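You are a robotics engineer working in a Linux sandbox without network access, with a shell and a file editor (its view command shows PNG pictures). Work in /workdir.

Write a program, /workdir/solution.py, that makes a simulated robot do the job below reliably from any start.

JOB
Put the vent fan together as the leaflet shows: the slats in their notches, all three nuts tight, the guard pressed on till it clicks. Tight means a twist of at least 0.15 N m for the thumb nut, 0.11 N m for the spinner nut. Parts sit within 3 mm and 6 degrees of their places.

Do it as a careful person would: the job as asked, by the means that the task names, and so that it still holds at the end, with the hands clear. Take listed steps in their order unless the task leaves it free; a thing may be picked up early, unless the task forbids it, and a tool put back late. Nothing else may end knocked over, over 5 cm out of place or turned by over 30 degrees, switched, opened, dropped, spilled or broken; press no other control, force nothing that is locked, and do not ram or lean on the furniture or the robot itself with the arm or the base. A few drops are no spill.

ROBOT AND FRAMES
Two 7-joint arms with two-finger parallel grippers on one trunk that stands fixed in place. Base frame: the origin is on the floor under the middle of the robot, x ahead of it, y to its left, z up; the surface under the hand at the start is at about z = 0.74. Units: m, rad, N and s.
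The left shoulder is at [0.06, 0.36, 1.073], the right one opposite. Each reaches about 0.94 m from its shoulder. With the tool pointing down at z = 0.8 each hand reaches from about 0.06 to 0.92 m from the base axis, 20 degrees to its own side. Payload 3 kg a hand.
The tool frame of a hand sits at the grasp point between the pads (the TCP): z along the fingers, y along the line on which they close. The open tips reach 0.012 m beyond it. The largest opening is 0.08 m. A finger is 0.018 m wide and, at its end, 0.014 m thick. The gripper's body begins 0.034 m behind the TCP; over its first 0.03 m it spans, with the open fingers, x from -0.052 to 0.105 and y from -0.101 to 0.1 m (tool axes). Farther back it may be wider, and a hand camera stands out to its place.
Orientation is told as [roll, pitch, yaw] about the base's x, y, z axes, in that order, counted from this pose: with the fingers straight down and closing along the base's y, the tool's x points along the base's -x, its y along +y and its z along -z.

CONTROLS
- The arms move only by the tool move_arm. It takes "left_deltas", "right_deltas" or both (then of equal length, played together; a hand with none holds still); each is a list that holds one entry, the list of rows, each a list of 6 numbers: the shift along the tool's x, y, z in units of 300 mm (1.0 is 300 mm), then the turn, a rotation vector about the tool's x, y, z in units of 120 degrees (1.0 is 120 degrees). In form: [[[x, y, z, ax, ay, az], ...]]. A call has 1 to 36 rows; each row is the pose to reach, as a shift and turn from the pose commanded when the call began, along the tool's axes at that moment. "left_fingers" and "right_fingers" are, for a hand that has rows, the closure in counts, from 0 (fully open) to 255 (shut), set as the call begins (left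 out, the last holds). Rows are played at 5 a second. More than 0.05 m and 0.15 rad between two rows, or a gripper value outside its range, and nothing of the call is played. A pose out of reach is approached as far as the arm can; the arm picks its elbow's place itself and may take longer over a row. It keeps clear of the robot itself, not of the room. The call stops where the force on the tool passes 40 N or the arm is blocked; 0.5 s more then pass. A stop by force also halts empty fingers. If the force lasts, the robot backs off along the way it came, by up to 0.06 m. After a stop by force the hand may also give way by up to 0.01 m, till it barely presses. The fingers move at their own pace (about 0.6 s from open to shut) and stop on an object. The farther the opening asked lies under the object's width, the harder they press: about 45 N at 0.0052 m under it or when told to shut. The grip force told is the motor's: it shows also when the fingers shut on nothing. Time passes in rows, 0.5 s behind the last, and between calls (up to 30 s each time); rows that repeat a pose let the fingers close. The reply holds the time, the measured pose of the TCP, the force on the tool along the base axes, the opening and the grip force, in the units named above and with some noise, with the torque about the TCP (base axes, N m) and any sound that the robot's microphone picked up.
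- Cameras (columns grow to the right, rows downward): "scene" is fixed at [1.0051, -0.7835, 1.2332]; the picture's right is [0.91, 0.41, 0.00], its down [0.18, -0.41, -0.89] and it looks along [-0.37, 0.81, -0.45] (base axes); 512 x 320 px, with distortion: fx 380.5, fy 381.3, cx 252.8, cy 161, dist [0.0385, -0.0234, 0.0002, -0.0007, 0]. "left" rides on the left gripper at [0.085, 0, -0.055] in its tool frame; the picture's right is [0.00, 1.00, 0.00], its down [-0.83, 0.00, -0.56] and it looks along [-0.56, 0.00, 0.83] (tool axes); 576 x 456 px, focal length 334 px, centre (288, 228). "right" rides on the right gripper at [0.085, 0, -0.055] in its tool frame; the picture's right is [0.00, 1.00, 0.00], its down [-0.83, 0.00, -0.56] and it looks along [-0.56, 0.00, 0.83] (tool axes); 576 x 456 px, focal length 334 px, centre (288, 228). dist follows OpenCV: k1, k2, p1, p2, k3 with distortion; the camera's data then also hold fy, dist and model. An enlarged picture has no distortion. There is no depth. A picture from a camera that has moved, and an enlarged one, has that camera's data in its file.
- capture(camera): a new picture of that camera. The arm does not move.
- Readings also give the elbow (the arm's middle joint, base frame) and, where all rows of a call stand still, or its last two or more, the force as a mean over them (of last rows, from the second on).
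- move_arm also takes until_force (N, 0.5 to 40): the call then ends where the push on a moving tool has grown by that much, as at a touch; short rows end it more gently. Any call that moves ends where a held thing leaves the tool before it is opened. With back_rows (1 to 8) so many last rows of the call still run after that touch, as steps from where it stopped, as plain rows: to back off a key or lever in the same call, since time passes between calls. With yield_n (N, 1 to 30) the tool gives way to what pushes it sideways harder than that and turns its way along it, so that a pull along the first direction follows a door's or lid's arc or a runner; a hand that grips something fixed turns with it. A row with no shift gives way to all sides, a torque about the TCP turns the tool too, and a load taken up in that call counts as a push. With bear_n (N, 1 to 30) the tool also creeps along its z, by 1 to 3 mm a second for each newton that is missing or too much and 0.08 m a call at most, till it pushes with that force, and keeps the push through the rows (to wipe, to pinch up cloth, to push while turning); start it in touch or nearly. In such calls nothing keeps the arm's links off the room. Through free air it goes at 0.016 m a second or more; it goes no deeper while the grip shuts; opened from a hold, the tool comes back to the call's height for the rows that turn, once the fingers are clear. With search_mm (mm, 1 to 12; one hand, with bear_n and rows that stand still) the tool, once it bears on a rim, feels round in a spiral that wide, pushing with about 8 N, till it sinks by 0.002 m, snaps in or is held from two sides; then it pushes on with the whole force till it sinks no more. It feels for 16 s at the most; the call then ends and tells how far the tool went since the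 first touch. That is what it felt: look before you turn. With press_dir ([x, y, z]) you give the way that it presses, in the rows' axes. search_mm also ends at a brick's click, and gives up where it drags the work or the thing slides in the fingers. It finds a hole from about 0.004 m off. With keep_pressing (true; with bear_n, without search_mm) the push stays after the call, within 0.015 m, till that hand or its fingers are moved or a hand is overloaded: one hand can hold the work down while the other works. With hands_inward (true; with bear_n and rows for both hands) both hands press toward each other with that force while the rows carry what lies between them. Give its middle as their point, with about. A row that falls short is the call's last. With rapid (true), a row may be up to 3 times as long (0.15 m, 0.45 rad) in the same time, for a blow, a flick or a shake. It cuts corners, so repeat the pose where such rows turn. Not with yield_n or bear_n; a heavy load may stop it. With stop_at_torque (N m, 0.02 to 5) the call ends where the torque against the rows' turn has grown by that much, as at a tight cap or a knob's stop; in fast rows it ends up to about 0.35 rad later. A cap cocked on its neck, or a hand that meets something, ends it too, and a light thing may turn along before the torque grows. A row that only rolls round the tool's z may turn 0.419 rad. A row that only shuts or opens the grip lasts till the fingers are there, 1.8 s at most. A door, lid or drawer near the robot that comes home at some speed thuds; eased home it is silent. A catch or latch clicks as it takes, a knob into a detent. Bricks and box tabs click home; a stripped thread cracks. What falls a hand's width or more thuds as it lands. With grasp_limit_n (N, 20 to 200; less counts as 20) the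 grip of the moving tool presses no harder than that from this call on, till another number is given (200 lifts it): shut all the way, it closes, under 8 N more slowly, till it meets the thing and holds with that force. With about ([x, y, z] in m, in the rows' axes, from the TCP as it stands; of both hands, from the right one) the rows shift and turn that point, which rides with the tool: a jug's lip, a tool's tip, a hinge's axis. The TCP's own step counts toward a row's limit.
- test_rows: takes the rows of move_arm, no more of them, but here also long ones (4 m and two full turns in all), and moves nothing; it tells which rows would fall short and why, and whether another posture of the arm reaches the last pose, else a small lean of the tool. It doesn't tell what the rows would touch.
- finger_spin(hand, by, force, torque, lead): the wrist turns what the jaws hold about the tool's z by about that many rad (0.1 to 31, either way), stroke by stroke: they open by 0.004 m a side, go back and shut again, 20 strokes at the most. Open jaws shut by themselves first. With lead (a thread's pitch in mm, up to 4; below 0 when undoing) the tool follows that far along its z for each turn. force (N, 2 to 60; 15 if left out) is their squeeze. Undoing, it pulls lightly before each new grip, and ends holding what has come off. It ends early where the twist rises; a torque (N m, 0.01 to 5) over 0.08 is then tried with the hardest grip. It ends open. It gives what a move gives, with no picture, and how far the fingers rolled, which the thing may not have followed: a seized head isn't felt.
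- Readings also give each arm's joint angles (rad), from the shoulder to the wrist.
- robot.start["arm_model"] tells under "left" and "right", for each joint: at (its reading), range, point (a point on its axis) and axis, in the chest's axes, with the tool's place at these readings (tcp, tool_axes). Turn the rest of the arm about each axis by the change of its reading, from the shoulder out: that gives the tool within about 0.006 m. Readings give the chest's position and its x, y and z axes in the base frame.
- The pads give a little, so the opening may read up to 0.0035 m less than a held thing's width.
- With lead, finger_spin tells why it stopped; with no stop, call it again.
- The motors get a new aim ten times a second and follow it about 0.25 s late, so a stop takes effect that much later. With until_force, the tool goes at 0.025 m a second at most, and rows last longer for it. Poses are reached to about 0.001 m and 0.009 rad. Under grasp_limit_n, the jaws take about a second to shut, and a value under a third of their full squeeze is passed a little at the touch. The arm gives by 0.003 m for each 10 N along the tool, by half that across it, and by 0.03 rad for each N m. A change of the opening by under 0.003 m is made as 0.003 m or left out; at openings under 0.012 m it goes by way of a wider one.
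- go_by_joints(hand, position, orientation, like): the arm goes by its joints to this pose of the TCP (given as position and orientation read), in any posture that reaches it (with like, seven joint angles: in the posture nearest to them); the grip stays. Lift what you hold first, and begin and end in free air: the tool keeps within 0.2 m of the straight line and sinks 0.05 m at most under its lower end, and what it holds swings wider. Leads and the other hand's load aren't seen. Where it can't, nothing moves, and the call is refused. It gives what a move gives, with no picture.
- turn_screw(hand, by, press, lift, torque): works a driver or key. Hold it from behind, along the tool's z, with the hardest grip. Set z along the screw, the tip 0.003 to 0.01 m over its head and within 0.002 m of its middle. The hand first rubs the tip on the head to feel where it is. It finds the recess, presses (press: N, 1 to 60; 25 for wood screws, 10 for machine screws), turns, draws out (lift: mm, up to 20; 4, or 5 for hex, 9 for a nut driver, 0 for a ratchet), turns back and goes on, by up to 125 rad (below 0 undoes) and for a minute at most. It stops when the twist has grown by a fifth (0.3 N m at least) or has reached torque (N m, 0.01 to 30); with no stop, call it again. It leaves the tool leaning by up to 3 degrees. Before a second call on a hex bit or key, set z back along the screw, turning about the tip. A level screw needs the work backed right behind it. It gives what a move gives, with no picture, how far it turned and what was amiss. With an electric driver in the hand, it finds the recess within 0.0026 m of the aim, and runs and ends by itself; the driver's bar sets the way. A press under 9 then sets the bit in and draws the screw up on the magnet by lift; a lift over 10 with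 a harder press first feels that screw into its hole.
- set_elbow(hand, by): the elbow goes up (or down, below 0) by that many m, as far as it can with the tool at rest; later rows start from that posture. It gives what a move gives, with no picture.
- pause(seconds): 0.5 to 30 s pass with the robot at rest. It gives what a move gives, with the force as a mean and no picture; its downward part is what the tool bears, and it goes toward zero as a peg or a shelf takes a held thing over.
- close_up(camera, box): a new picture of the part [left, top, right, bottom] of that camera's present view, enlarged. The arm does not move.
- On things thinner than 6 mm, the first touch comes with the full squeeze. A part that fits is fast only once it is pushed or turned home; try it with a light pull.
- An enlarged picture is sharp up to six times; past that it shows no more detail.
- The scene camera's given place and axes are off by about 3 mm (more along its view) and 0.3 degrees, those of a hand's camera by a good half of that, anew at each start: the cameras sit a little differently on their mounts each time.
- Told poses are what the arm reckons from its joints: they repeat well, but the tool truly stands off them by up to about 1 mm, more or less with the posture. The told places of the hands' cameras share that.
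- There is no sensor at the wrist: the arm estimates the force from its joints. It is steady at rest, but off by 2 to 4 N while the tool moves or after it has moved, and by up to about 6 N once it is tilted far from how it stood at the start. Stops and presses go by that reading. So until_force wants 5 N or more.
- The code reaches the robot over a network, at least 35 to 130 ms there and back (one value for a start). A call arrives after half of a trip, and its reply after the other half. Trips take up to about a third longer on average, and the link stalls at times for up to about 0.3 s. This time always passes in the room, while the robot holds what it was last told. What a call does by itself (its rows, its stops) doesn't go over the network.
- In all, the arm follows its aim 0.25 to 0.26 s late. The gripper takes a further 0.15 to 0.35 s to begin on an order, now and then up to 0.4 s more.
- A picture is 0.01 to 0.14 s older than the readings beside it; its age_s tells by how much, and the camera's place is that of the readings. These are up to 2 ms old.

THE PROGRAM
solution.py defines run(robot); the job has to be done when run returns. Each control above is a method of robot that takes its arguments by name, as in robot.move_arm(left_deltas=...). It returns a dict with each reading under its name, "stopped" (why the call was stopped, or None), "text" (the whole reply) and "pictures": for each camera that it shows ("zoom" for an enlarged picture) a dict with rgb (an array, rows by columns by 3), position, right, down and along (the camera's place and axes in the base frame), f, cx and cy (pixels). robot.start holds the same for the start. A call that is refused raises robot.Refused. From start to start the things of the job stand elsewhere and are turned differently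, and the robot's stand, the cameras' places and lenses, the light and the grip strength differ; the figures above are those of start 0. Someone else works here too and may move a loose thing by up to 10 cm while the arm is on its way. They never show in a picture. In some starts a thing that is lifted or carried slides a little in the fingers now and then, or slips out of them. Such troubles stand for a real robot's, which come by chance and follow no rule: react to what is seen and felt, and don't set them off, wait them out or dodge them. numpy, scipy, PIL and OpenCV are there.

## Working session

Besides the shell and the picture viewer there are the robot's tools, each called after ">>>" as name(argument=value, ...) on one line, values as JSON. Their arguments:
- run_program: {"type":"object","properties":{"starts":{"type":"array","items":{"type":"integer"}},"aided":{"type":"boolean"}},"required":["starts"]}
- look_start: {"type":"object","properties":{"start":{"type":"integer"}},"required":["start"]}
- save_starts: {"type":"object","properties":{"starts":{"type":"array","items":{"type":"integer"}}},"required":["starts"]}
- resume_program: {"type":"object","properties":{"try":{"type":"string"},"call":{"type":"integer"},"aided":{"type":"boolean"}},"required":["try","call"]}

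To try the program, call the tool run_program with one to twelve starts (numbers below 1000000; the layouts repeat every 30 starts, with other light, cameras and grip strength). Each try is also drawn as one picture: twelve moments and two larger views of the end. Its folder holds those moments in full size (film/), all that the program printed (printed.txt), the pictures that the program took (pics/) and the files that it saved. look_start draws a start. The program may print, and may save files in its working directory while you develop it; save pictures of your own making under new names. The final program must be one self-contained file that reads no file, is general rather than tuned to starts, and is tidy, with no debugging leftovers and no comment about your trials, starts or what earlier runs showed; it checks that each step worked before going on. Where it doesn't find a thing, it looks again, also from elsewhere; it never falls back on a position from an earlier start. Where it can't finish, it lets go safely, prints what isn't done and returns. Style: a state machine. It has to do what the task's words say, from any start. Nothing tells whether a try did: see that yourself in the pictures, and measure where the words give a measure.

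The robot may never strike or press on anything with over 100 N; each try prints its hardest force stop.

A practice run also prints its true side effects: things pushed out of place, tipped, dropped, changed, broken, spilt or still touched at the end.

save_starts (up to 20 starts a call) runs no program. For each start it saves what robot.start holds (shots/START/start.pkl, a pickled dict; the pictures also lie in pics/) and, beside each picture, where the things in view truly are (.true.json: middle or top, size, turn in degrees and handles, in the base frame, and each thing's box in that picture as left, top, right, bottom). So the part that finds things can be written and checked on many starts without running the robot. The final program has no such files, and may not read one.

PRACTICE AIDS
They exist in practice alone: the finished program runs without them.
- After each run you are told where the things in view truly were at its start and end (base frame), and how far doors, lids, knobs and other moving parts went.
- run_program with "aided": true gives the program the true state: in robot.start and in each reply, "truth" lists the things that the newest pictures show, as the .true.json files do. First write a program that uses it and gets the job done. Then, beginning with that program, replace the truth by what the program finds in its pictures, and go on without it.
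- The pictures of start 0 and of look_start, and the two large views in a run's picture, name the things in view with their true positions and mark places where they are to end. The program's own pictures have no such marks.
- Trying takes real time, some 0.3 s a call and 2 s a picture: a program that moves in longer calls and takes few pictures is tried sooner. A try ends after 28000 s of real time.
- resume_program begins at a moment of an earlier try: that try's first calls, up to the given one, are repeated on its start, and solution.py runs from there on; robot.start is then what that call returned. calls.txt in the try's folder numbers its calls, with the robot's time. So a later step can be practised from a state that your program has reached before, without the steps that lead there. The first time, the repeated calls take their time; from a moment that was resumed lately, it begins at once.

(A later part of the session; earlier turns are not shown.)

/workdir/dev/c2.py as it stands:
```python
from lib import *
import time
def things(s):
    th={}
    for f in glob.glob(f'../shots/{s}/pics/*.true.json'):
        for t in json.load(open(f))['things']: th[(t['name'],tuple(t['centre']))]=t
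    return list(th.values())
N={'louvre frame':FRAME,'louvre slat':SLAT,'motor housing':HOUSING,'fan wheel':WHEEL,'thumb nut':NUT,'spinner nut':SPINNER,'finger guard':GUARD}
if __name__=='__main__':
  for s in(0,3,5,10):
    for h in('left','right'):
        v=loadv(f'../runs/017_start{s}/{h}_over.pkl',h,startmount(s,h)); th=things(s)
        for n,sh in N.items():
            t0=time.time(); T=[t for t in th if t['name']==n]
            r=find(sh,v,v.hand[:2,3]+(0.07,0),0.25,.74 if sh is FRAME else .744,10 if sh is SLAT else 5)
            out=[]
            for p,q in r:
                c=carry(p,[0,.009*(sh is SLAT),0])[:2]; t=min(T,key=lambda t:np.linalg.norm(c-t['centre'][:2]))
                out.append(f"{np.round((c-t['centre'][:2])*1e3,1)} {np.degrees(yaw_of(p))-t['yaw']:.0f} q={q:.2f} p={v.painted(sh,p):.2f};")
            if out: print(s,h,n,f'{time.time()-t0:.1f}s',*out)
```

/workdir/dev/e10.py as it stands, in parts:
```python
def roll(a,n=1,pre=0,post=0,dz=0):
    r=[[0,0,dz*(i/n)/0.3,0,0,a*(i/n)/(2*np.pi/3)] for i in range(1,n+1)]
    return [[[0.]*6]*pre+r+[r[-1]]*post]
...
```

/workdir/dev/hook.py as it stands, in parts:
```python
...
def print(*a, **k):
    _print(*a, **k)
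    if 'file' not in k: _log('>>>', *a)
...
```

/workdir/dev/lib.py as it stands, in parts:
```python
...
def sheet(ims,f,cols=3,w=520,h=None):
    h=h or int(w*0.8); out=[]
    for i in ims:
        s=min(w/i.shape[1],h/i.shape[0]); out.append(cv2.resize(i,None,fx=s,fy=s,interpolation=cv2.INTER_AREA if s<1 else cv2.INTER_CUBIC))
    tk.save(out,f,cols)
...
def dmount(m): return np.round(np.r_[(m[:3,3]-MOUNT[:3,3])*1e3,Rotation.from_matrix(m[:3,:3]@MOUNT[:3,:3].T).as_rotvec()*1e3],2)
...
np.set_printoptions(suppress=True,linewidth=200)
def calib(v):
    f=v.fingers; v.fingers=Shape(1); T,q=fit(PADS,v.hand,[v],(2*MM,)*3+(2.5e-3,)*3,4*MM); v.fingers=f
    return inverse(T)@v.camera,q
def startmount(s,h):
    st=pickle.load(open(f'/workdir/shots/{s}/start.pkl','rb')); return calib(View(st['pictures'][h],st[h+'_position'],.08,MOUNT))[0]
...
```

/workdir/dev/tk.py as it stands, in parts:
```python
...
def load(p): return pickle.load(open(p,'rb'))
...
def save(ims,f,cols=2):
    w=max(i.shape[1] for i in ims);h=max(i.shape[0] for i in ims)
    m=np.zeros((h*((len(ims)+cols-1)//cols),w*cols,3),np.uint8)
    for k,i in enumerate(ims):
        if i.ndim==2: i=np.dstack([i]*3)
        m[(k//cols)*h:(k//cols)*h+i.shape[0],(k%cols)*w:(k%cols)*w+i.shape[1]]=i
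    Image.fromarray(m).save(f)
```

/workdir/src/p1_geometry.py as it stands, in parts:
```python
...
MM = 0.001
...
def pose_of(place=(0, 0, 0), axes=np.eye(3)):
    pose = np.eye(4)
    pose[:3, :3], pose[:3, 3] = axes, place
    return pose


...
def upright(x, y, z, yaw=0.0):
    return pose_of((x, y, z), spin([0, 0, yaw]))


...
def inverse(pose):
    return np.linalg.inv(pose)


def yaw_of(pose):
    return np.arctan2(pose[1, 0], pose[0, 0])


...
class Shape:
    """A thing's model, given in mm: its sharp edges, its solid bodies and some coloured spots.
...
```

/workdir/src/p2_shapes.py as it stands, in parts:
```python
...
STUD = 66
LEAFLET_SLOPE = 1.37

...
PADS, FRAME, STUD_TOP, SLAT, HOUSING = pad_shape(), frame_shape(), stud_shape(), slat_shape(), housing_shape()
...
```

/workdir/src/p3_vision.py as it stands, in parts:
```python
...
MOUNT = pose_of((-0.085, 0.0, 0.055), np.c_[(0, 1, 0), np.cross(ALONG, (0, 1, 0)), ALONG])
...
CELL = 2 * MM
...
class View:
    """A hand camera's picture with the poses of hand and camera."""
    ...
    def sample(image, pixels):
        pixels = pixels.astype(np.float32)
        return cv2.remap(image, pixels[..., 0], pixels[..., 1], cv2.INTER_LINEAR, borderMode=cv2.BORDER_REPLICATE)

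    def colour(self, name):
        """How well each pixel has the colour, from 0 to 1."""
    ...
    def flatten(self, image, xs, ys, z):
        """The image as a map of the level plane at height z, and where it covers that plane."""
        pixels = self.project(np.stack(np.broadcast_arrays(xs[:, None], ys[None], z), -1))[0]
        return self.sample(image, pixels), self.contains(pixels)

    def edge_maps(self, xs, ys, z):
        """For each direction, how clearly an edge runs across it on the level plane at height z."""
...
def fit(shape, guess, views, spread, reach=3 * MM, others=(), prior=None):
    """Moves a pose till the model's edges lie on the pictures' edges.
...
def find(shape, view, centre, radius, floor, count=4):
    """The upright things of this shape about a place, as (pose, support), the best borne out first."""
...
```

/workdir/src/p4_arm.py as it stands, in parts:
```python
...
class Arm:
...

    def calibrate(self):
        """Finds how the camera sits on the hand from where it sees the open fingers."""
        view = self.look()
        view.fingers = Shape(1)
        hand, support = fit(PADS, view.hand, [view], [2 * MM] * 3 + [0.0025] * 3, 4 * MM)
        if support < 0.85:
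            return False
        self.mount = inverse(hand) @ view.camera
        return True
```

>>> run_program(starts=[1,2,3,4,6,7,8,9,11,12,13,14], aided=true)

```text
start 1: the program ran to its end; ended at 6 s after 9 calls; force stops 0; side effects: none; picture: runs/019_start1/film.png
truly, at the start (base frame, m): louvre frame middle [0.667, 0.037, 0.755], turned 96.0 degrees; louvre slat middle [0.758, 0.202, 0.749], turned 180.0 degrees; louvre slat middle [0.758, 0.257, 0.749], turned 180.0 degrees; louvre slat middle [0.758, 0.312, 0.749], turned 180.0 degrees; louvre slat middle [0.758, 0.367, 0.749], turned 180.0 degrees; motor housing middle [0.642, -0.245, 0.78], turned 90.0 degrees; fan wheel middle [0.61, 0.353, 0.755], turned 90.0 degrees; thumb nut middle [0.775, -0.32, 0.752], turned 90.0 degrees; thumb nut middle [0.775, -0.25, 0.752], turned 90.0 degrees; spinner nut middle [0.775, -0.175, 0.753], turned 90.0 degrees; finger guard middle [0.61, 0.225, 0.765], turned 90.0 degrees; fan leaflet middle [0.428, 0.026, 0.873], turned 90.0 degrees; fan housing tray middle [0.69, -0.245, 0.747], turned 90.0 degrees; slat tray middle [0.69, 0.285, 0.747], turned 90.0 degrees
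truly, at the end (base frame, m): louvre frame middle [0.667, 0.037, 0.755], turned 96.0 degrees; louvre slat middle [0.758, 0.202, 0.749], turned 180.0 degrees; louvre slat middle [0.758, 0.257, 0.749], turned 180.0 degrees; louvre slat middle [0.758, 0.312, 0.749], turned 180.0 degrees; louvre slat middle [0.758, 0.367, 0.749], turned 180.0 degrees; motor housing middle [0.642, -0.245, 0.78], turned 90.0 degrees; fan wheel middle [0.61, 0.353, 0.755], turned 90.0 degrees; thumb nut middle [0.775, -0.32, 0.752], turned 90.0 degrees; thumb nut middle [0.775, -0.25, 0.752], turned 90.0 degrees; spinner nut middle [0.775, -0.175, 0.753], turned 90.0 degrees; finger guard middle [0.61, 0.225, 0.765], turned 90.0 degrees; fan leaflet middle [0.428, 0.026, 0.873], turned 90.0 degrees; fan housing tray middle [0.69, -0.245, 0.747], turned 90.0 degrees; slat tray middle [0.69, 0.285, 0.747], turned 90.0 degrees
True
True

start 2: the program ran to its end; ended at 6 s after 9 calls; force stops 0; side effects: none; picture: runs/019_start2/film.png
truly, at the start (base frame, m): louvre frame middle [0.61, 0.02, 0.755], turned 90.0 degrees; louvre slat middle [0.657, 0.194, 0.749], turned 175.0 degrees; louvre slat middle [0.661, 0.249, 0.749], turned 175.0 degrees; louvre slat middle [0.666, 0.304, 0.749], turned 175.0 degrees; louvre slat middle [0.67, 0.359, 0.749], turned 175.0 degrees; motor housing middle [0.542, -0.245, 0.78], turned 90.0 degrees; fan wheel middle [0.522, 0.357, 0.755], turned 85.0 degrees; thumb nut middle [0.675, -0.32, 0.752], turned 90.0 degrees; thumb nut middle [0.675, -0.25, 0.752], turned 90.0 degrees; spinner nut middle [0.675, -0.175, 0.753], turned 90.0 degrees; finger guard middle [0.511, 0.229, 0.765], turned 85.0 degrees; slat tray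 middle [0.596, 0.282, 0.747], turned 85.0 degrees; fan housing tray middle [0.59, -0.245, 0.747], turned 90.0 degrees; fan leaflet middle [0.309, -0.007, 0.873], turned 90.0 degrees
truly, at the end (base frame, m): louvre frame middle [0.61, 0.02, 0.755], turned 90.0 degrees; louvre slat middle [0.657, 0.194, 0.749], turned 175.0 degrees; louvre slat middle [0.661, 0.249, 0.749], turned 175.0 degrees; louvre slat middle [0.666, 0.304, 0.749], turned 175.0 degrees; louvre slat middle [0.67, 0.359, 0.749], turned 175.0 degrees; motor housing middle [0.542, -0.245, 0.78], turned 90.0 degrees; fan wheel middle [0.522, 0.357, 0.755], turned 85.0 degrees; thumb nut middle [0.675, -0.32, 0.752], turned 90.0 degrees; thumb nut middle [0.675, -0.25, 0.752], turned 90.0 degrees; spinner nut middle [0.675, -0.175, 0.753], turned 90.0 degrees; finger guard middle [0.511, 0.229, 0.765], turned 85.0 degrees; fan housing tray middle [0.59, -0.245, 0.747], turned 90.0 degrees; slat tray middle [0.596, 0.282, 0.747], turned 85.0 degrees; fan leaflet middle [0.309, -0.007, 0.873], turned 90.0 degrees
False
True

start 3: the program ran to its end; ended at 7 s after 9 calls; force stops 0; side effects: none; picture: runs/019_start3/film.png
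truly, at the start (base frame, m): louvre frame middle [0.536, -0.001, 0.755], turned -5.0 degrees; louvre slat middle [0.664, 0.211, 0.749], turned 178.0 degrees; louvre slat middle [0.666, 0.266, 0.749], turned 178.0 degrees; louvre slat middle [0.667, 0.321, 0.749], turned 178.0 degrees; louvre slat middle [0.669, 0.376, 0.749], turned 178.0 degrees; motor housing middle [0.533, -0.255, 0.78], turned 93.0 degrees; fan wheel middle [0.52, 0.365, 0.755], turned 88.0 degrees; thumb nut middle [0.669, -0.323, 0.752], turned 93.0 degrees; thumb nut middle [0.666, -0.253, 0.752], turned 93.0 degrees; spinner nut middle [0.662, -0.178, 0.753], turned 93.0 degrees; finger guard middle [0.517, 0.237, 0.765], turned 88.0 degrees; slat tray middle [0.598, 0.295, 0.747], turned 88.0 degrees; fan housing tray middle [0.581, -0.253, 0.747], turned 93.0 degrees; fan leaflet middle [0.315, 0.056, 0.873], turned 90.0 degrees
truly, at the end (base frame, m): louvre frame middle [0.536, -0.001, 0.755], turned -5.0 degrees; louvre slat middle [0.664, 0.211, 0.749], turned 178.0 degrees; louvre slat middle [0.666, 0.266, 0.749], turned 178.0 degrees; louvre slat middle [0.667, 0.321, 0.749], turned 178.0 degrees; louvre slat middle [0.669, 0.376, 0.749], turned 178.0 degrees; motor housing middle [0.533, -0.255, 0.78], turned 93.0 degrees; fan wheel middle [0.52, 0.365, 0.755], turned 88.0 degrees; thumb nut middle [0.669, -0.323, 0.752], turned 93.0 degrees; thumb nut middle [0.666, -0.253, 0.752], turned 93.0 degrees; spinner nut middle [0.662, -0.178, 0.753], turned 93.0 degrees; finger guard middle [0.517, 0.237, 0.765], turned 88.0 degrees; fan leaflet middle [0.315, 0.056, 0.873], turned 90.0 degrees; fan housing tray middle [0.581, -0.253, 0.747], turned 93.0 degrees; slat tray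 middle [0.598, 0.295, 0.747], turned 88.0 degrees
True
True

start 4: the program ran to its end; ended at 6 s after 9 calls; force stops 0; side effects: none; picture: runs/019_start4/film.png
truly, at the start (base frame, m): louvre frame middle [0.592, -0.058, 0.755], turned 102.0 degrees; louvre slat middle [0.662, 0.115, 0.749], turned 178.0 degrees; louvre slat middle [0.664, 0.17, 0.749], turned 178.0 degrees; louvre slat middle [0.666, 0.225, 0.749], turned 178.0 degrees; louvre slat middle [0.668, 0.28, 0.749], turned 178.0 degrees; motor housing middle [0.532, -0.378, 0.78], turned 92.0 degrees; fan wheel middle [0.519, 0.271, 0.755], turned 88.0 degrees; thumb nut middle [0.668, -0.447, 0.752], turned 92.0 degrees; thumb nut middle [0.665, -0.378, 0.752], turned 92.0 degrees; spinner nut middle [0.662, -0.303, 0.753], turned 92.0 degrees; finger guard middle [0.515, 0.143, 0.765], turned 88.0 degrees; fan housing tray middle [0.58, -0.376, 0.747], turned 92.0 degrees; fan leaflet middle [0.318, -0.09, 0.873], turned 91.0 degrees; slat tray middle [0.597, 0.2, 0.747], turned 88.0 degrees
truly, at the end (base frame, m): louvre frame middle [0.592, -0.058, 0.755], turned 102.0 degrees; louvre slat middle [0.662, 0.115, 0.749], turned 178.0 degrees; louvre slat middle [0.664, 0.17, 0.749], turned 178.0 degrees; louvre slat middle [0.666, 0.225, 0.749], turned 178.0 degrees; louvre slat middle [0.668, 0.28, 0.749], turned 178.0 degrees; motor housing middle [0.532, -0.378, 0.78], turned 92.0 degrees; fan wheel middle [0.519, 0.271, 0.755], turned 88.0 degrees; thumb nut middle [0.668, -0.447, 0.752], turned 92.0 degrees; thumb nut middle [0.665, -0.378, 0.752], turned 92.0 degrees; spinner nut middle [0.662, -0.303, 0.753], turned 92.0 degrees; finger guard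 middle [0.515, 0.143, 0.765], turned 88.0 degrees; fan leaflet middle [0.318, -0.09, 0.873], turned 91.0 degrees; slat tray middle [0.597, 0.2, 0.747], turned 88.0 degrees; fan housing tray middle [0.58, -0.376, 0.747], turned 92.0 degrees
True
True

start 6: the program ran to its end; ended at 6 s after 9 calls; force stops 0; side effects: none; picture: runs/019_start6/film.png
truly, at the start (base frame, m): louvre frame middle [0.602, -0.059, 0.755], turned 95.0 degrees; louvre slat middle [0.658, 0.102, 0.749], turned 180.0 degrees; louvre slat middle [0.658, 0.157, 0.749], turned 180.0 degrees; louvre slat middle [0.658, 0.212, 0.749], turned 180.0 degrees; louvre slat middle [0.658, 0.267, 0.749], turned 180.0 degrees; motor housing middle [0.536, -0.352, 0.78], turned 89.0 degrees; fan wheel middle [0.51, 0.253, 0.755], turned 90.0 degrees; thumb nut middle [0.667, -0.43, 0.752], turned 89.0 degrees; thumb nut middle [0.669, -0.36, 0.752], turned 89.0 degrees; spinner nut middle [0.671, -0.285, 0.753], turned 89.0 degrees; finger guard middle [0.51, 0.125, 0.765], turned 90.0 degrees; slat tray middle [0.59, 0.185, 0.747], turned 90.0 degrees; fan leaflet middle [0.316, -0.191, 0.873], turned 88.0 degrees; fan housing tray middle [0.584, -0.353, 0.747], turned 89.0 degrees
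truly, at the end (base frame, m): louvre frame middle [0.602, -0.059, 0.755], turned 95.0 degrees; louvre slat middle [0.658, 0.102, 0.749], turned 180.0 degrees; louvre slat middle [0.658, 0.157, 0.749], turned 180.0 degrees; louvre slat middle [0.658, 0.212, 0.749], turned 180.0 degrees; louvre slat middle [0.658, 0.267, 0.749], turned 180.0 degrees; motor housing middle [0.536, -0.352, 0.78], turned 89.0 degrees; fan wheel middle [0.51, 0.253, 0.755], turned 90.0 degrees; thumb nut middle [0.667, -0.43, 0.752], turned 89.0 degrees; thumb nut middle [0.669, -0.36, 0.752], turned 89.0 degrees; spinner nut middle [0.671, -0.285, 0.753], turned 89.0 degrees; finger guard middle [0.51, 0.125, 0.765], turned 90.0 degrees; fan leaflet middle [0.316, -0.191, 0.873], turned 88.0 degrees; slat tray middle [0.59, 0.185, 0.747], turned 90.0 degrees; fan housing tray middle [0.584, -0.353, 0.747], turned 89.0 degrees
True
True

start 7: the program ran to its end; ended at 6 s after 9 calls; force stops 0; side effects: none; picture: runs/019_start7/film.png
truly, at the start (base frame, m): louvre frame middle [0.596, -0.011, 0.755], turned 93.0 degrees; louvre slat middle [0.674, 0.172, 0.749], turned -174.0 degrees; louvre slat middle [0.668, 0.226, 0.749], turned -174.0 degrees; louvre slat middle [0.661, 0.281, 0.749], turned -174.0 degrees; louvre slat middle [0.655, 0.336, 0.749], turned -174.0 degrees; motor housing middle [0.536, -0.306, 0.78], turned 87.0 degrees; fan wheel middle [0.51, 0.305, 0.755], turned 96.0 degrees; thumb nut middle [0.665, -0.388, 0.752], turned 87.0 degrees; thumb nut middle [0.668, -0.318, 0.752], turned 87.0 degrees; spinner nut middle [0.672, -0.243, 0.753], turned 87.0 degrees; finger guard middle [0.524, 0.178, 0.765], turned 96.0 degrees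; fan leaflet middle [0.309, -0.045, 0.873], turned 90.0 degrees; fan housing tray middle [0.584, -0.309, 0.747], turned 87.0 degrees; slat tray middle [0.597, 0.246, 0.747], turned 96.0 degrees
truly, at the end (base frame, m): louvre frame middle [0.596, -0.011, 0.755], turned 93.0 degrees; louvre slat middle [0.674, 0.172, 0.749], turned -174.0 degrees; louvre slat middle [0.668, 0.226, 0.749], turned -174.0 degrees; louvre slat middle [0.661, 0.281, 0.749], turned -174.0 degrees; louvre slat middle [0.655, 0.336, 0.749], turned -174.0 degrees; motor housing middle [0.536, -0.306, 0.78], turned 87.0 degrees; fan wheel middle [0.51, 0.305, 0.755], turned 96.0 degrees; thumb nut middle [0.665, -0.388, 0.752], turned 87.0 degrees; thumb nut middle [0.668, -0.318, 0.752], turned 87.0 degrees; spinner nut middle [0.672, -0.243, 0.753], turned 87.0 degrees; finger guard middle [0.524, 0.178, 0.765], turned 96.0 degrees; fan leaflet middle [0.309, -0.045, 0.873], turned 90.0 degrees; slat tray middle [0.597, 0.246, 0.747], turned 96.0 degrees; fan housing tray middle [0.584, -0.309, 0.747], turned 87.0 degrees
True
True

start 8: the program ran to its end; ended at 6 s after 9 calls; force stops 0; side effects: none; picture: runs/019_start8/film.png
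truly, at the start (base frame, m): louvre frame middle [0.643, -0.039, 0.755], turned -9.0 degrees; louvre slat middle [0.762, 0.164, 0.749], turned 178.0 degrees; louvre slat middle [0.764, 0.219, 0.749], turned 178.0 degrees; louvre slat middle [0.766, 0.274, 0.749], turned 178.0 degrees; louvre slat middle [0.768, 0.329, 0.749], turned 178.0 degrees; motor housing middle [0.642, -0.295, 0.78], turned 90.0 degrees; fan wheel middle [0.62, 0.321, 0.755], turned 88.0 degrees; thumb nut middle [0.775, -0.37, 0.752], turned 90.0 degrees; thumb nut middle [0.775, -0.3, 0.752], turned 90.0 degrees; spinner nut middle [0.775, -0.225, 0.753], turned 90.0 degrees; finger guard middle [0.615, 0.193, 0.765], turned 88.0 degrees; fan housing tray middle [0.69, -0.295, 0.747], turned 90.0 degrees; fan leaflet middle [0.418, -0.046, 0.873], turned 89.0 degrees; slat tray middle [0.697, 0.249, 0.747], turned 88.0 degrees
truly, at the end (base frame, m): louvre frame middle [0.643, -0.039, 0.755], turned -9.0 degrees; louvre slat middle [0.762, 0.164, 0.749], turned 178.0 degrees; louvre slat middle [0.764, 0.219, 0.749], turned 178.0 degrees; louvre slat middle [0.766, 0.274, 0.749], turned 178.0 degrees; louvre slat middle [0.768, 0.329, 0.749], turned 178.0 degrees; motor housing middle [0.642, -0.295, 0.78], turned 90.0 degrees; fan wheel middle [0.62, 0.321, 0.755], turned 88.0 degrees; thumb nut middle [0.775, -0.37, 0.752], turned 90.0 degrees; thumb nut middle [0.775, -0.3, 0.752], turned 90.0 degrees; spinner nut middle [0.775, -0.225, 0.753], turned 90.0 degrees; finger guard middle [0.615, 0.193, 0.765], turned 88.0 degrees; fan leaflet middle [0.418, -0.046, 0.873], turned 89.0 degrees; slat tray middle [0.697, 0.249, 0.747], turned 88.0 degrees; fan housing tray middle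 [0.69, -0.295, 0.747], turned 90.0 degrees
True
True

start 9: the program ran to its end; ended at 6 s after 9 calls; force stops 0; side effects: none; picture: runs/019_start9/film.png
truly, at the start (base frame, m): louvre frame middle [0.593, -0.04, 0.755], turned 68.0 degrees; louvre slat middle [0.72, 0.157, 0.749], turned -176.0 degrees; louvre slat middle [0.717, 0.212, 0.749], turned -176.0 degrees; louvre slat middle [0.713, 0.267, 0.749], turned -176.0 degrees; louvre slat middle [0.709, 0.322, 0.749], turned -176.0 degrees; motor housing middle [0.585, -0.301, 0.78], turned 90.0 degrees; fan wheel middle [0.563, 0.298, 0.755], turned 94.0 degrees; thumb nut middle [0.717, -0.377, 0.752], turned 90.0 degrees; thumb nut middle [0.718, -0.307, 0.752], turned 90.0 degrees; spinner nut middle [0.718, -0.232, 0.753], turned 90.0 degrees; finger guard middle [0.571, 0.171, 0.765], turned 94.0 degrees; slat tray middle [0.647, 0.236, 0.747], turned 94.0 degrees; fan housing tray middle [0.633, -0.301, 0.747], turned 90.0 degrees; fan leaflet middle [0.366, -0.061, 0.873], turned 89.0 degrees
truly, at the end (base frame, m): louvre frame middle [0.593, -0.04, 0.755], turned 68.0 degrees; louvre slat middle [0.72, 0.157, 0.749], turned -176.0 degrees; louvre slat middle [0.717, 0.212, 0.749], turned -176.0 degrees; louvre slat middle [0.713, 0.267, 0.749], turned -176.0 degrees; louvre slat middle [0.709, 0.322, 0.749], turned -176.0 degrees; motor housing middle [0.585, -0.301, 0.78], turned 90.0 degrees; fan wheel middle [0.563, 0.298, 0.755], turned 94.0 degrees; thumb nut middle [0.717, -0.377, 0.752], turned 90.0 degrees; thumb nut middle [0.718, -0.307, 0.752], turned 90.0 degrees; spinner nut middle [0.718, -0.232, 0.753], turned 90.0 degrees; finger guard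 middle [0.571, 0.171, 0.765], turned 94.0 degrees; fan leaflet middle [0.366, -0.061, 0.873], turned 89.0 degrees; slat tray middle [0.647, 0.236, 0.747], turned 94.0 degrees; fan housing tray middle [0.633, -0.301, 0.747], turned 90.0 degrees
True
True

start 11: the program ran to its end; ended at 5 s after 9 calls; force stops 0; side effects: none; picture: runs/019_start11/film.png
truly, at the start (base frame, m): louvre frame middle [0.691, 0.044, 0.755], turned 95.0 degrees; louvre slat middle [0.764, 0.204, 0.749], turned -178.0 degrees; louvre slat middle [0.763, 0.259, 0.749], turned -178.0 degrees; louvre slat middle [0.761, 0.314, 0.749], turned -178.0 degrees; louvre slat middle [0.759, 0.369, 0.749], turned -178.0 degrees; motor housing middle [0.642, -0.256, 0.78], turned 90.0 degrees; fan wheel middle [0.612, 0.35, 0.755], turned 92.0 degrees; thumb nut middle [0.775, -0.331, 0.752], turned 90.0 degrees; thumb nut middle [0.775, -0.261, 0.752], turned 90.0 degrees; spinner nut middle [0.775, -0.186, 0.753], turned 90.0 degrees; finger guard middle [0.616, 0.222, 0.765], turned 92.0 degrees; fan leaflet middle [0.422, 0.002, 0.873], turned 89.0 degrees; fan housing tray middle [0.69, -0.256, 0.747], turned 90.0 degrees; slat tray middle [0.694, 0.284, 0.747], turned 92.0 degrees
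truly, at the end (base frame, m): louvre frame middle [0.691, 0.044, 0.755], turned 95.0 degrees; louvre slat middle [0.764, 0.204, 0.749], turned -178.0 degrees; louvre slat middle [0.763, 0.259, 0.749], turned -178.0 degrees; louvre slat middle [0.761, 0.314, 0.749], turned -178.0 degrees; louvre slat middle [0.759, 0.369, 0.749], turned -178.0 degrees; motor housing middle [0.642, -0.256, 0.78], turned 90.0 degrees; fan wheel middle [0.612, 0.35, 0.755], turned 92.0 degrees; thumb nut middle [0.775, -0.331, 0.752], turned 90.0 degrees; thumb nut middle [0.775, -0.261, 0.752], turned 90.0 degrees; spinner nut middle [0.775, -0.186, 0.753], turned 90.0 degrees; finger guard middle [0.616, 0.222, 0.765], turned 92.0 degrees; fan leaflet middle [0.422, 0.002, 0.873], turned 89.0 degrees; fan housing tray middle [0.69, -0.256, 0.747], turned 90.0 degrees; slat tray middle [0.694, 0.284, 0.747], turned 92.0 degrees
True
True

start 12: the program ran to its end; ended at 7 s after 9 calls; force stops 0; side effects: none; picture: runs/019_start12/film.png
truly, at the start (base frame, m): louvre frame middle [0.735, -0.021, 0.755], turned 96.0 degrees; louvre slat middle [0.827, 0.163, 0.749], turned 180.0 degrees; louvre slat middle [0.827, 0.218, 0.749], turned 180.0 degrees; louvre slat middle [0.827, 0.273, 0.749], turned 180.0 degrees; louvre slat middle [0.827, 0.328, 0.749], turned 180.0 degrees; motor housing middle [0.69, -0.297, 0.78], turned 90.0 degrees; fan wheel middle [0.679, 0.315, 0.755], turned 90.0 degrees; thumb nut middle [0.823, -0.372, 0.752], turned 90.0 degrees; thumb nut middle [0.823, -0.302, 0.752], turned 90.0 degrees; spinner nut middle [0.823, -0.227, 0.753], turned 90.0 degrees; finger guard middle [0.679, 0.187, 0.765], turned 90.0 degrees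; fan leaflet middle [0.467, -0.058, 0.873], turned 91.0 degrees; slat tray middle [0.759, 0.246, 0.747], turned 90.0 degrees
truly, at the end (base frame, m): louvre frame middle [0.735, -0.021, 0.755], turned 96.0 degrees; louvre slat middle [0.827, 0.163, 0.749], turned 180.0 degrees; louvre slat middle [0.827, 0.218, 0.749], turned 180.0 degrees; louvre slat middle [0.827, 0.273, 0.749], turned 180.0 degrees; louvre slat middle [0.827, 0.328, 0.749], turned 180.0 degrees; motor housing middle [0.69, -0.297, 0.78], turned 90.0 degrees; fan wheel middle [0.679, 0.315, 0.755], turned 90.0 degrees; thumb nut middle [0.823, -0.372, 0.752], turned 90.0 degrees; thumb nut middle [0.823, -0.302, 0.752], turned 90.0 degrees; spinner nut middle [0.823, -0.227, 0.753], turned 90.0 degrees; finger guard middle [0.679, 0.187, 0.765], turned 90.0 degrees; fan leaflet middle [0.467, -0.058, 0.873], turned 91.0 degrees; fan housing tray middle [0.738, -0.297, 0.747], turned 90.0 degrees; slat tray middle [0.759, 0.246, 0.747], turned 90.0 degrees
True
True

start 13: the program ran to its end; ended at 9 s after 9 calls; force stops 0; side effects: none; picture: runs/019_start13/film.png
truly, at the start (base frame, m): louvre frame middle [0.685, -0.075, 0.755], turned 84.0 degrees; louvre slat middle [0.832, 0.174, 0.749], turned -176.0 degrees; louvre slat middle [0.828, 0.229, 0.749], turned -176.0 degrees; louvre slat middle [0.824, 0.283, 0.749], turned -176.0 degrees; louvre slat middle [0.82, 0.338, 0.749], turned -176.0 degrees; motor housing middle [0.679, -0.319, 0.78], turned 91.0 degrees; fan wheel middle [0.674, 0.313, 0.755], turned 94.0 degrees; thumb nut middle [0.814, -0.391, 0.752], turned 91.0 degrees; thumb nut middle [0.812, -0.321, 0.752], turned 91.0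 degrees; spinner nut middle [0.811, -0.246, 0.753], turned 91.0 degrees; finger guard middle [0.683, 0.185, 0.765], turned 94.0 degrees; fan leaflet middle [0.461, -0.022, 0.873], turned 90.0 degrees; fan housing tray middle [0.727, -0.317, 0.747], turned 91.0 degrees
truly, at the end (base frame, m): louvre frame middle [0.685, -0.075, 0.755], turned 84.0 degrees; louvre slat middle [0.832, 0.174, 0.749], turned -176.0 degrees; louvre slat middle [0.828, 0.229, 0.749], turned -176.0 degrees; louvre slat middle [0.824, 0.283, 0.749], turned -176.0 degrees; louvre slat middle [0.82, 0.338, 0.749], turned -176.0 degrees; motor housing middle [0.679, -0.319, 0.78], turned 91.0 degrees; fan wheel middle [0.674, 0.313, 0.755], turned 94.0 degrees; thumb nut middle [0.814, -0.391, 0.752], turned 91.0 degrees; thumb nut middle [0.812, -0.321, 0.752], turned 91.0 degrees; spinner nut middle [0.811, -0.246, 0.753], turned 91.0 degrees; finger guard middle [0.683, 0.185, 0.765], turned 94.0 degrees; fan leaflet middle [0.461, -0.022, 0.873], turned 90.0 degrees; fan housing tray middle [0.727, -0.317, 0.747], turned 91.0 degrees; slat tray middle [0.758, 0.251, 0.747], turned 94.0 degrees
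True
True

start 14: the program ran to its end; ended at 7 s after 9 calls; force stops 0; side effects: none; picture: runs/019_start14/film.png
truly, at the start (base frame, m): louvre frame middle [0.6, 0.089, 0.755], turned 90.0 degrees; louvre slat middle [0.659, 0.268, 0.749], turned 179.0 degrees; louvre slat middle [0.66, 0.323, 0.749], turned 179.0 degrees; louvre slat middle [0.661, 0.378, 0.749], turned 179.0 degrees; louvre slat middle [0.663, 0.433, 0.749], turned 179.0 degrees; motor housing middle [0.527, -0.202, 0.78], turned 89.0 degrees; fan wheel middle [0.514, 0.422, 0.755], turned 89.0 degrees; thumb nut middle [0.659, -0.279, 0.752], turned 89.0 degrees; thumb nut middle [0.66, -0.209, 0.752], turned 89.0 degrees; spinner nut middle [0.661, -0.134, 0.753], turned 89.0 degrees; finger guard middle [0.511, 0.294, 0.765], turned 89.0 degrees; fan leaflet middle [0.307, -0.004, 0.873], turned 90.0 degrees; slat tray middle [0.593, 0.352, 0.747], turned 89.0 degrees; fan housing tray middle [0.575, -0.203, 0.747], turned 89.0 degrees
truly, at the end (base frame, m): louvre frame middle [0.6, 0.089, 0.755], turned 90.0 degrees; louvre slat middle [0.659, 0.268, 0.749], turned 179.0 degrees; louvre slat middle [0.66, 0.323, 0.749], turned 179.0 degrees; louvre slat middle [0.661, 0.378, 0.749], turned 179.0 degrees; louvre slat middle [0.663, 0.433, 0.749], turned 179.0 degrees; motor housing middle [0.527, -0.202, 0.78], turned 89.0 degrees; fan wheel middle [0.514, 0.422, 0.755], turned 89.0 degrees; thumb nut middle [0.659, -0.279, 0.752], turned 89.0 degrees; thumb nut middle [0.66, -0.209, 0.752], turned 89.0 degrees; spinner nut middle [0.661, -0.134, 0.753], turned 89.0 degrees; finger guard middle [0.511, 0.294, 0.765], turned 89.0 degrees; fan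 housing tray middle [0.575, -0.203, 0.747], turned 89.0 degrees; fan leaflet middle [0.307, -0.004, 0.873], turned 90.0 degrees; slat tray middle [0.593, 0.352, 0.747], turned 89.0 degrees
True
True
```

```bash
cd /workdir; ls runs/019_start2 runs/019_start2/pics; grep -h "fit PADS" runs/019_start*/log.txt | awk '{printf "%s ", $10}'; echo; cat >> dev/lib.py <<'E'
from PIL import Image
def runview(run,i):
    """view number i (1-based) of a run folder"""
    d=glob.glob(f'/workdir/runs/{run}')[0]; meta,place,op,mount=pickle.load(open(d+'/views.pkl','rb'))[i-1]
    for f in sorted(glob.glob(d+'/pics/*.json')):
        if f.endswith('true.json'): continue
        j=json.load(open(f))
        if np.allclose(j['position'],meta['position'],atol=1e-6) and abs(j['f']-meta['f'])<1e-6 and j.get('age_s')==meta.get('age_s',j.get('age_s')):
            v=View({**meta,'rgb':np.array(Image.open(f[:-4]+'png').convert('RGB'))},place,op,mount); v.index=i; return v
E
cd dev; python - <<'E'
from lib import *
tk.save([runview(f'019_start{s}',i).rgb for s,i in((2,1),(6,2),(13,2),(2,3),(6,4),(13,4))],'../pics/m.png',3)
E
```

```text
runs/019_start2:
calls.txt
film
film.png
log.txt
pics
printed.txt
solution.py
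views.pkl

runs/019_start2/pics:
000_left.json
000_left.png
000_right.json
000_right.png
000_scene.json
000_scene.png
006_left.json
006_left.png
007_left.json
007_left.png
008_right.json
008_right.png
009_right.json
009_right.png
010_scene.json
010_scene.png
q=0.99 q=1.00 q=1.00 q=1.00 q=1.00 q=1.00 q=1.00 q=1.00 q=1.00 q=1.00 q=0.80 q=1.00 q=0.98 q=0.99 q=1.00 q=1.00 q=1.00 q=1.00 q=1.00 q=1.00 q=1.00 q=0.98 q=1.00 q=1.00 
```

View /workdir/pics/m.png

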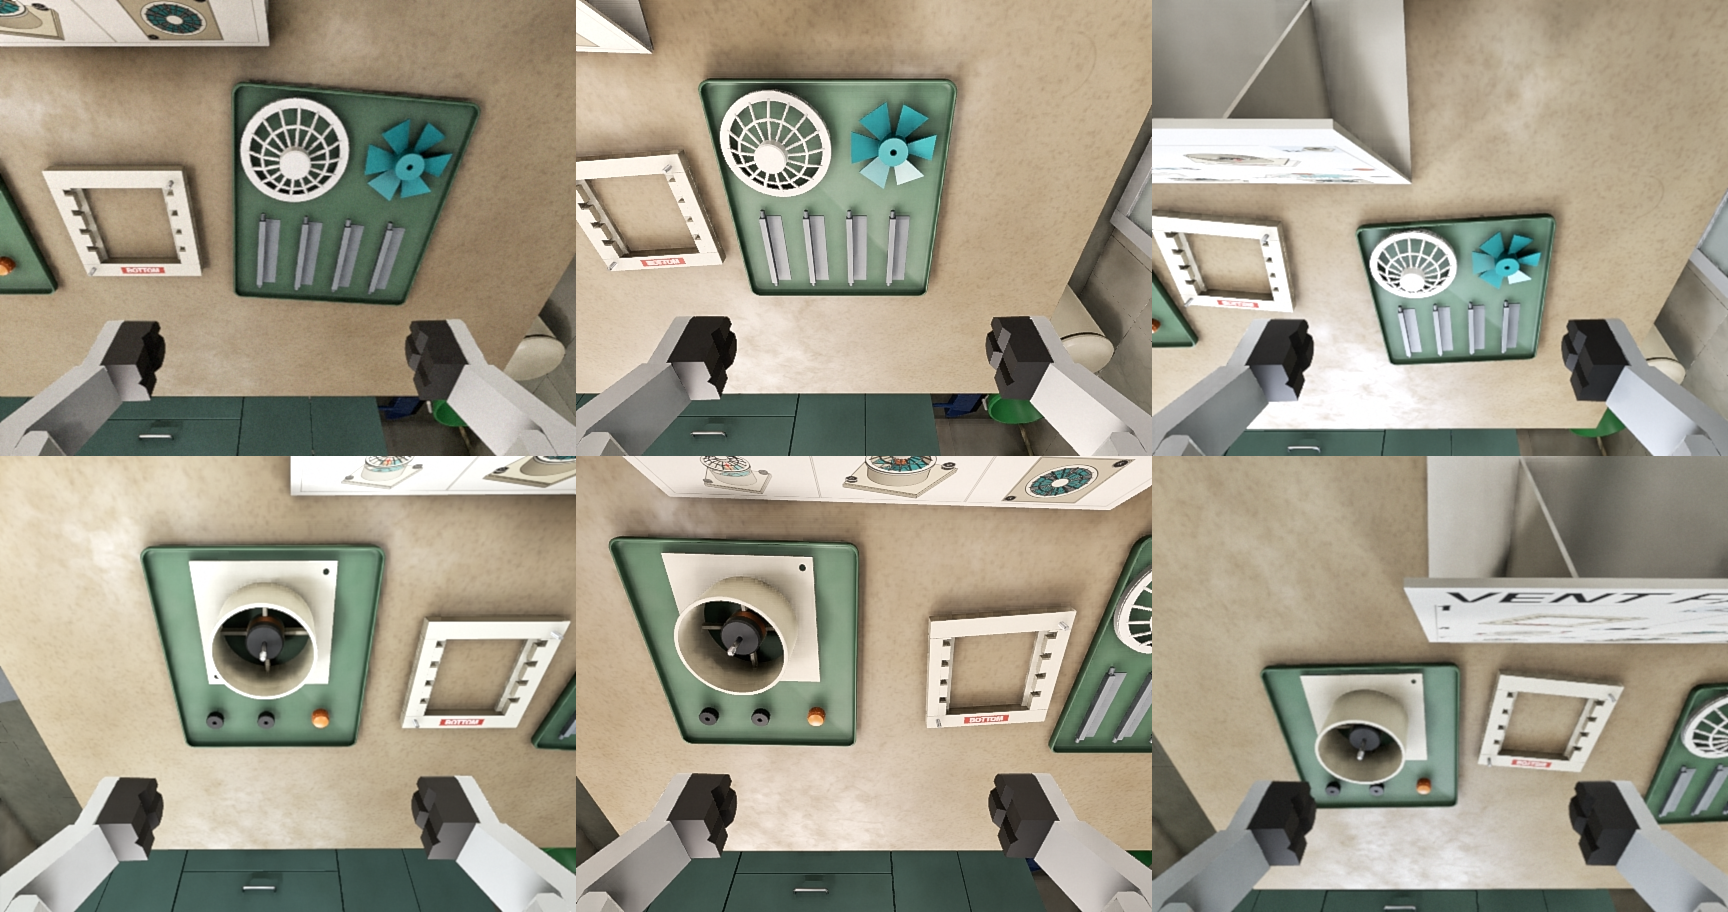

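```bash
cd /workdir; sed -i 's/LEAFLET_SLOPE = 1.37/LEAFLET_SLOPE = 1.75/' src/p2_shapes.py; cat >> src/p3_vision.py <<'E'


def find_tray(view):
    """The corners of the green tray nearest the middle of the view, or None."""
    xs, ys = np.arange(0.3, 1.0, CELL), view.hand[1, 3] + np.arange(-0.4, 0.4, CELL)
    green = np.multiply(*view.flatten(view.colour("green"), xs, ys, TRAY_RIM)) > 0.5
    patches = cv2.morphologyEx(np.uint8(green), cv2.MORPH_OPEN, np.ones((2, 2)))
    outlines = [cv2.convexHull(c) for c in cv2.findContours(patches, cv2.RETR_EXTERNAL, cv2.CHAIN_APPROX_SIMPLE)[0]]
    largest = max(outlines, key=cv2.contourArea, default=None)
    if largest is None or not 0.055 < cv2.contourArea(largest) * CELL ** 2 < 0.095:
        return None
    return cv2.boxPoints(cv2.minAreaRect(largest))[:, ::-1] * CELL + (xs[0], ys[0])


def find_leaflet(views, limit):
    """A pose on the leaflet's foot, facing forward: the foremost long edge behind a limit; or None."""
    xs, ys = np.arange(0.25, limit + 0.05, MM), np.arange(-0.45, 0.45, MM)
    edges = np.max([view.edge_maps(xs, ys, TABLE)[0] for view in views], axis=0)
    edges[xs > limit] = 0
    slants = np.arange(-0.15, 0.15, 0.005)
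    lengths = np.array([View.sample(edges, np.stack(np.broadcast_arrays(
        np.arange(len(ys)), np.arange(len(xs))[:, None] - slant * ys / MM), -1)).sum(1) * MM for slant in slants])
    long = np.flatnonzero(lengths.max(0) > 0.25)
    if not len(long):
        return None
    lengths[:, :max(long[-1] - 8, 0)] = 0
    slant, row = np.unravel_index(lengths.argmax(), lengths.shape)
    return upright(xs[row], 0, TABLE, slants[slant])
E
sed -i 's/^NOTCHES = .*/TABLE, TRAY_FLOOR, TRAY_RIM = 0.74, 0.744, 0.754\n&/' src/p2_shapes.py; cd dev; cat > c3.py <<'E'
from c2 import *
for i in (1,2): m,q=calib(runview('019_start2',i)); print(dmount(m),q)
print(dmount(startmount(2,'left')))
for s in (1,2,3,4,6,7,8,9,11,12,13,14):
    vs=[runview(f'019_start{s}',i) for i in(2,4)]; tr=[find_tray(v) for v in vs]; th={t['name']:t for t in things(s)}
    lf=find_leaflet(vs,min(t[:,0].min() for t in tr)-.003); L=th['fan leaflet']
    fr=[find(FRAME,v,(.65,0),.22,.74) for v in vs]
    print(s,[(np.round((t.mean(0)-th[n]['centre'][:2])*1e3),np.round(np.sort(np.linalg.norm(t-np.roll(t,1,0),axis=1))[::2]*1e3)) if n in th else 0 for t,n in zip(tr,('slat tray','fan housing tray'))],
      round(lf[0,3]-np.tan(yaw_of(lf))*L['centre'][1]-L['centre'][0],3),round(np.degrees(yaw_of(lf))+90-L['yaw'],1),[[round(q,2) for p,q in f] for f in fr],'gap',round(tr[0][:,1].min()-tr[1][:,1].max(),3))
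E
python c3.py | sed 's/array//g'
```

```text
[-0.48 -1.49  1.77 -1.36  0.01  0.37] 0.7982456140350878
[-0.49 -1.48  1.78 -1.23 -0.04  0.31] 0.8070175438596491
[-0.42 -1.58  0.65 -2.38  0.24  1.82]
1 [(([1., 2.]), ([258., 302.])), (([-2.,  2.]), ([248., 280.]))] 0.102 -0.3 [[0.95], [0.97]] gap 0.277
2 [(([ 3., -0.]), ([257., 299.])), (([-5.,  3.]), ([248., 278.]))] 0.102 -2.6 [[0.95], [0.93]] gap 0.26
3 [(([0., 1.]), ([259., 300.])), (([-0.,  3.]), ([250., 281.]))] 0.099 0.6 [[1.0, 0.71], [1.0]] gap 0.28
4 [(([1., 4.]), ([260., 301.])), (([-1.,  2.]), ([250., 280.]))] 0.101 -1.0 [[1.0], [0.92, 0.62]] gap 0.312
6 [(([-1.,  2.]), ([258., 298.])), (([0., 2.]), ([250., 279.]))] 0.121 2.0 [[1.0], [0.99, 0.54]] gap 0.281
7 [(([0., 2.]), ([259., 301.])), (([-1.,  4.]), ([249., 279.]))] 0.098 0.0 [[0.95], [0.95, 0.68]] gap 0.277
8 [(([0., 2.]), ([261., 306.])), (([-3.,  3.]), ([248., 282.]))] 0.1 -0.7 [[1.0], [0.95]] gap 0.282
9 [(([1., 3.]), ([260., 303.])), (([-1.,  2.]), ([250., 280.]))] 0.119 1.0 [[1.0, 0.57], [0.96]] gap 0.273
11 [(([-4.,  3.]), ([259., 301.])), (([-4.,  2.]), ([248., 280.]))] 0.098 1.0 [[0.94], [0.96]] gap 0.283
12 [(([-3.,  3.]), ([258., 304.])), 0] 0.1 -0.1 [[0.99], [0.94]] gap 0.29
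13 [0, (([-3., -0.]), ([249., 283.]))] 0.099 0.6 [[0.93], [0.94]] gap 0.303
14 [(([-2.,  2.]), ([258., 298.])), (([0., 2.]), ([249., 280.]))] 0.123 0.0 [[1.0, 0.67], [1.0]] gap 0.296
```

```bash
cd /workdir; python - <<'E'
p='src/p3_vision.py'; s=open(p).read()
s=s.replace('''    edges = np.max([view.edge_maps(xs, ys, TABLE)[0] for view in views], axis=0)
''','''    edges = np.max([view.edge_maps(xs, ys, TABLE)[0] * view.flatten(view.colour("white"), xs - 3 * MM, ys, TABLE)[0]
                    for view in views], axis=0)
''').replace("the foremost long edge behind a limit","the foremost long white edge behind a limit").replace("lengths.max(0) > 0.25","lengths.max(0) > 0.22")
s+='''

def find_mount(view):
    """How the camera sits on the hand, from where it sees the fully open fingers; and the support."""
    view.fingers = Shape(1)
    guesses = [view.hand @ pose_of((x * MM, 0, z * MM)) for x in (-2, 0, 2) for z in (-2, 0, 2)]
    fits = [fit(PADS, guess, [view], [2 * MM] * 3 + [0.0025] * 3, 3 * MM, prior=view.hand) for guess in guesses]
    hand, support = max(fits, key=lambda pair: pair[1])
    return inverse(hand) @ view.camera, support
'''
open(p,'w').write(s)
p='src/p4_arm.py'; s=open(p).read()
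s=s[:s.index('\n    def calibrate')]
open(p,'w').write(s)
p='dev/lib.py'; s=open(p).read()
a=s.index('def calib(v)'); b=s.index('def startmount')
s=s[:a]+"def calib(v):\n    f=v.fingers; r=find_mount(v); v.fingers=f; return r\n"+s[b:]
open(p,'w').write(s)
E
cd dev; cat > c4.py <<'E'
from c2 import *
for s in (1,2,3,4,6,7,8,9,11,12,13,14):
    o=[]
    for h,i in(('left',1),('right',3)):
        m,q=calib(runview(f'019_start{s}',i)); o.append(f'{q:.2f} {dmount(m)[:3]} d={np.round(dmount(m)-dmount(startmount(s,h)),1)}')
    vs=[runview(f'019_start{s}',i) for i in(2,4)]; tr=[find_tray(v) for v in vs]; th={t['name']:t for t in things(s)}
    lf=find_leaflet(vs,min(t[:,0].min() for t in tr)-.003); L=th['fan leaflet']
    print(s,*o,lf is not None and (round(float(lf[0,3]-np.tan(yaw_of(lf))*L['centre'][1]-L['centre'][0]),3),round(float(np.degrees(yaw_of(lf))+90-L['yaw']),1)))
E
python c4.py
```

```text
1 0.99 [ 1.87  1.35 -1.34] d=[-0.   0.   0.  -0.  -0.1 -0.1] 1.00 [-1.2   1.39 -0.59] d=[ 0.   0.   0.  -0.1 -0.3 -0. ] (0.101, 0.0)
2 0.97 [-4.29  0.97  4.52] d=[ 0.   0.   0.   0.1  0.6 -0.3] 1.00 [-1.3  0.1  1.7] d=[ 0.1  0.  -0.  -0.2  0.1  0.1] (0.098, -1.7)
3 0.98 [1.33 1.23 0.53] d=[-0.   0.   0.1  0.1  0.2 -0.1] 0.99 [ 0.41 -0.11 -0.91] d=[ 0.   0.1 -0.   0.3 -0.2 -1. ] (0.097, -0.9)
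4 1.00 [-2.01  0.26  2.76] d=[ 0.  -0.   0.  -0.1  0.2  0.1] 1.00 [ 0.95 -0.76 -0.61] d=[ 0.  -0.   0.  -0.1  0.1  0.3] (0.097, -0.7)
6 1.00 [0.09 0.87 2.29] d=[ 0. -0. -0. -0.  0.  0.] 1.00 [0.71 0.29 1.3 ] d=[-0.  -0.  -0.   0.  -0.1  0.2] (0.098, 0.3)
7 1.00 [-1.85  1.18  1.31] d=[-0.   0.   0.  -0.1 -0.   0. ] 1.00 [-0.88  0.73  0.37] d=[-0.  -0.   0.  -0.2  0.   0.1] (0.098, 0.0)
8 1.00 [-0.81  1.32  1.81] d=[ 0.   0.   0.   0.3  0.1 -0.2] 0.98 [1.27 1.03 0.51] d=[0.  0.  0.  0.  0.2 0. ] (0.1, -0.1)
9 1.00 [-0.97 -0.36 -0.64] d=[ 0.1 -0.  -0.1 -0.1 -0.1 -0.1] 1.00 [ 1.6   0.13 -1.3 ] d=[-0.  -0.   0.   0.2  0.  -0. ] (0.098, -0.4)
11 1.00 [-2.3   0.03  2.76] d=[ 0.  -0.   0.   0.1  0.2 -0.1] 1.00 [-0.38  0.65  2.  ] d=[-0.   0.  -0.  -0.3 -0.3  0.1] (0.098, 1.0)
12 1.00 [-0.82  0.8   1.12] d=[-0.   0.1  0.   0.3  0.1 -0.5] 1.00 [ 2.67  0.2  -1.55] d=[ 0.   0.  -0.  -0.4  0.2  0.4] (0.101, -0.7)
13 1.00 [-1.17  0.66  2.26] d=[ 0.  -0.  -0.  -0.  -0.1  0. ] 1.00 [-0.95 -0.87 -0.11] d=[-0.1  0.  -0.   0.  -0.7 -0. ] (0.099, 0.6)
14 1.00 [-1.24  1.71  0.48] d=[-0.  -0.   0.   0.1 -0.2  0.5] 1.00 [-1.15 -0.61 -0.44] d=[-0.  -0.   0.  -0.2 -0.   0.1] (0.097, 0.3)
```

```bash
cd /workdir; python - <<'E'
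p='src/p3_vision.py'; s=open(p).read()
s=s.replace("""    guesses = [view.hand @ pose_of((x * MM, 0, z * MM)) for x in (-2, 0, 2) for z in (-2, 0, 2)]
    fits = [fit(PADS, guess, [view], [2 * MM] * 3 + [0.0025] * 3, 3 * MM, prior=view.hand) for guess in guesses]""",
"""    shifts = [MOUNT[:3, :3] @ (0, down, along) for down in (-2, 0, 2) for along in (-7, -3.5, 0, 3.5, 7)]
    fits = [fit(PADS, view.hand @ pose_of(shift * MM), [view], [3 * MM] * 3 + [0.0025] * 3, prior=view.hand)
            for shift in shifts]""")
open(p,'w').write(s)
E
cd dev; cat > v3.py <<'E'
from lib import *
ims=[]
for n,box in (('007_start0/n_over',None),('007_start0/n_over',(208,200,368,340)),('005_start0/h_in',None),('005_start0/s_over1',None),('012_start0/sp_over',None),('015_start0/g_over2',None)):
    im=pickle.load(open(f'../runs/{n}.pkl','rb'))['rgb']
    ims.append(im if box is None else im[box[1]:box[3],box[0]:box[2]])
sheet(ims,'../pics/m.png',3,500,396)
E
python v3.py
```

```text
(no output)
```

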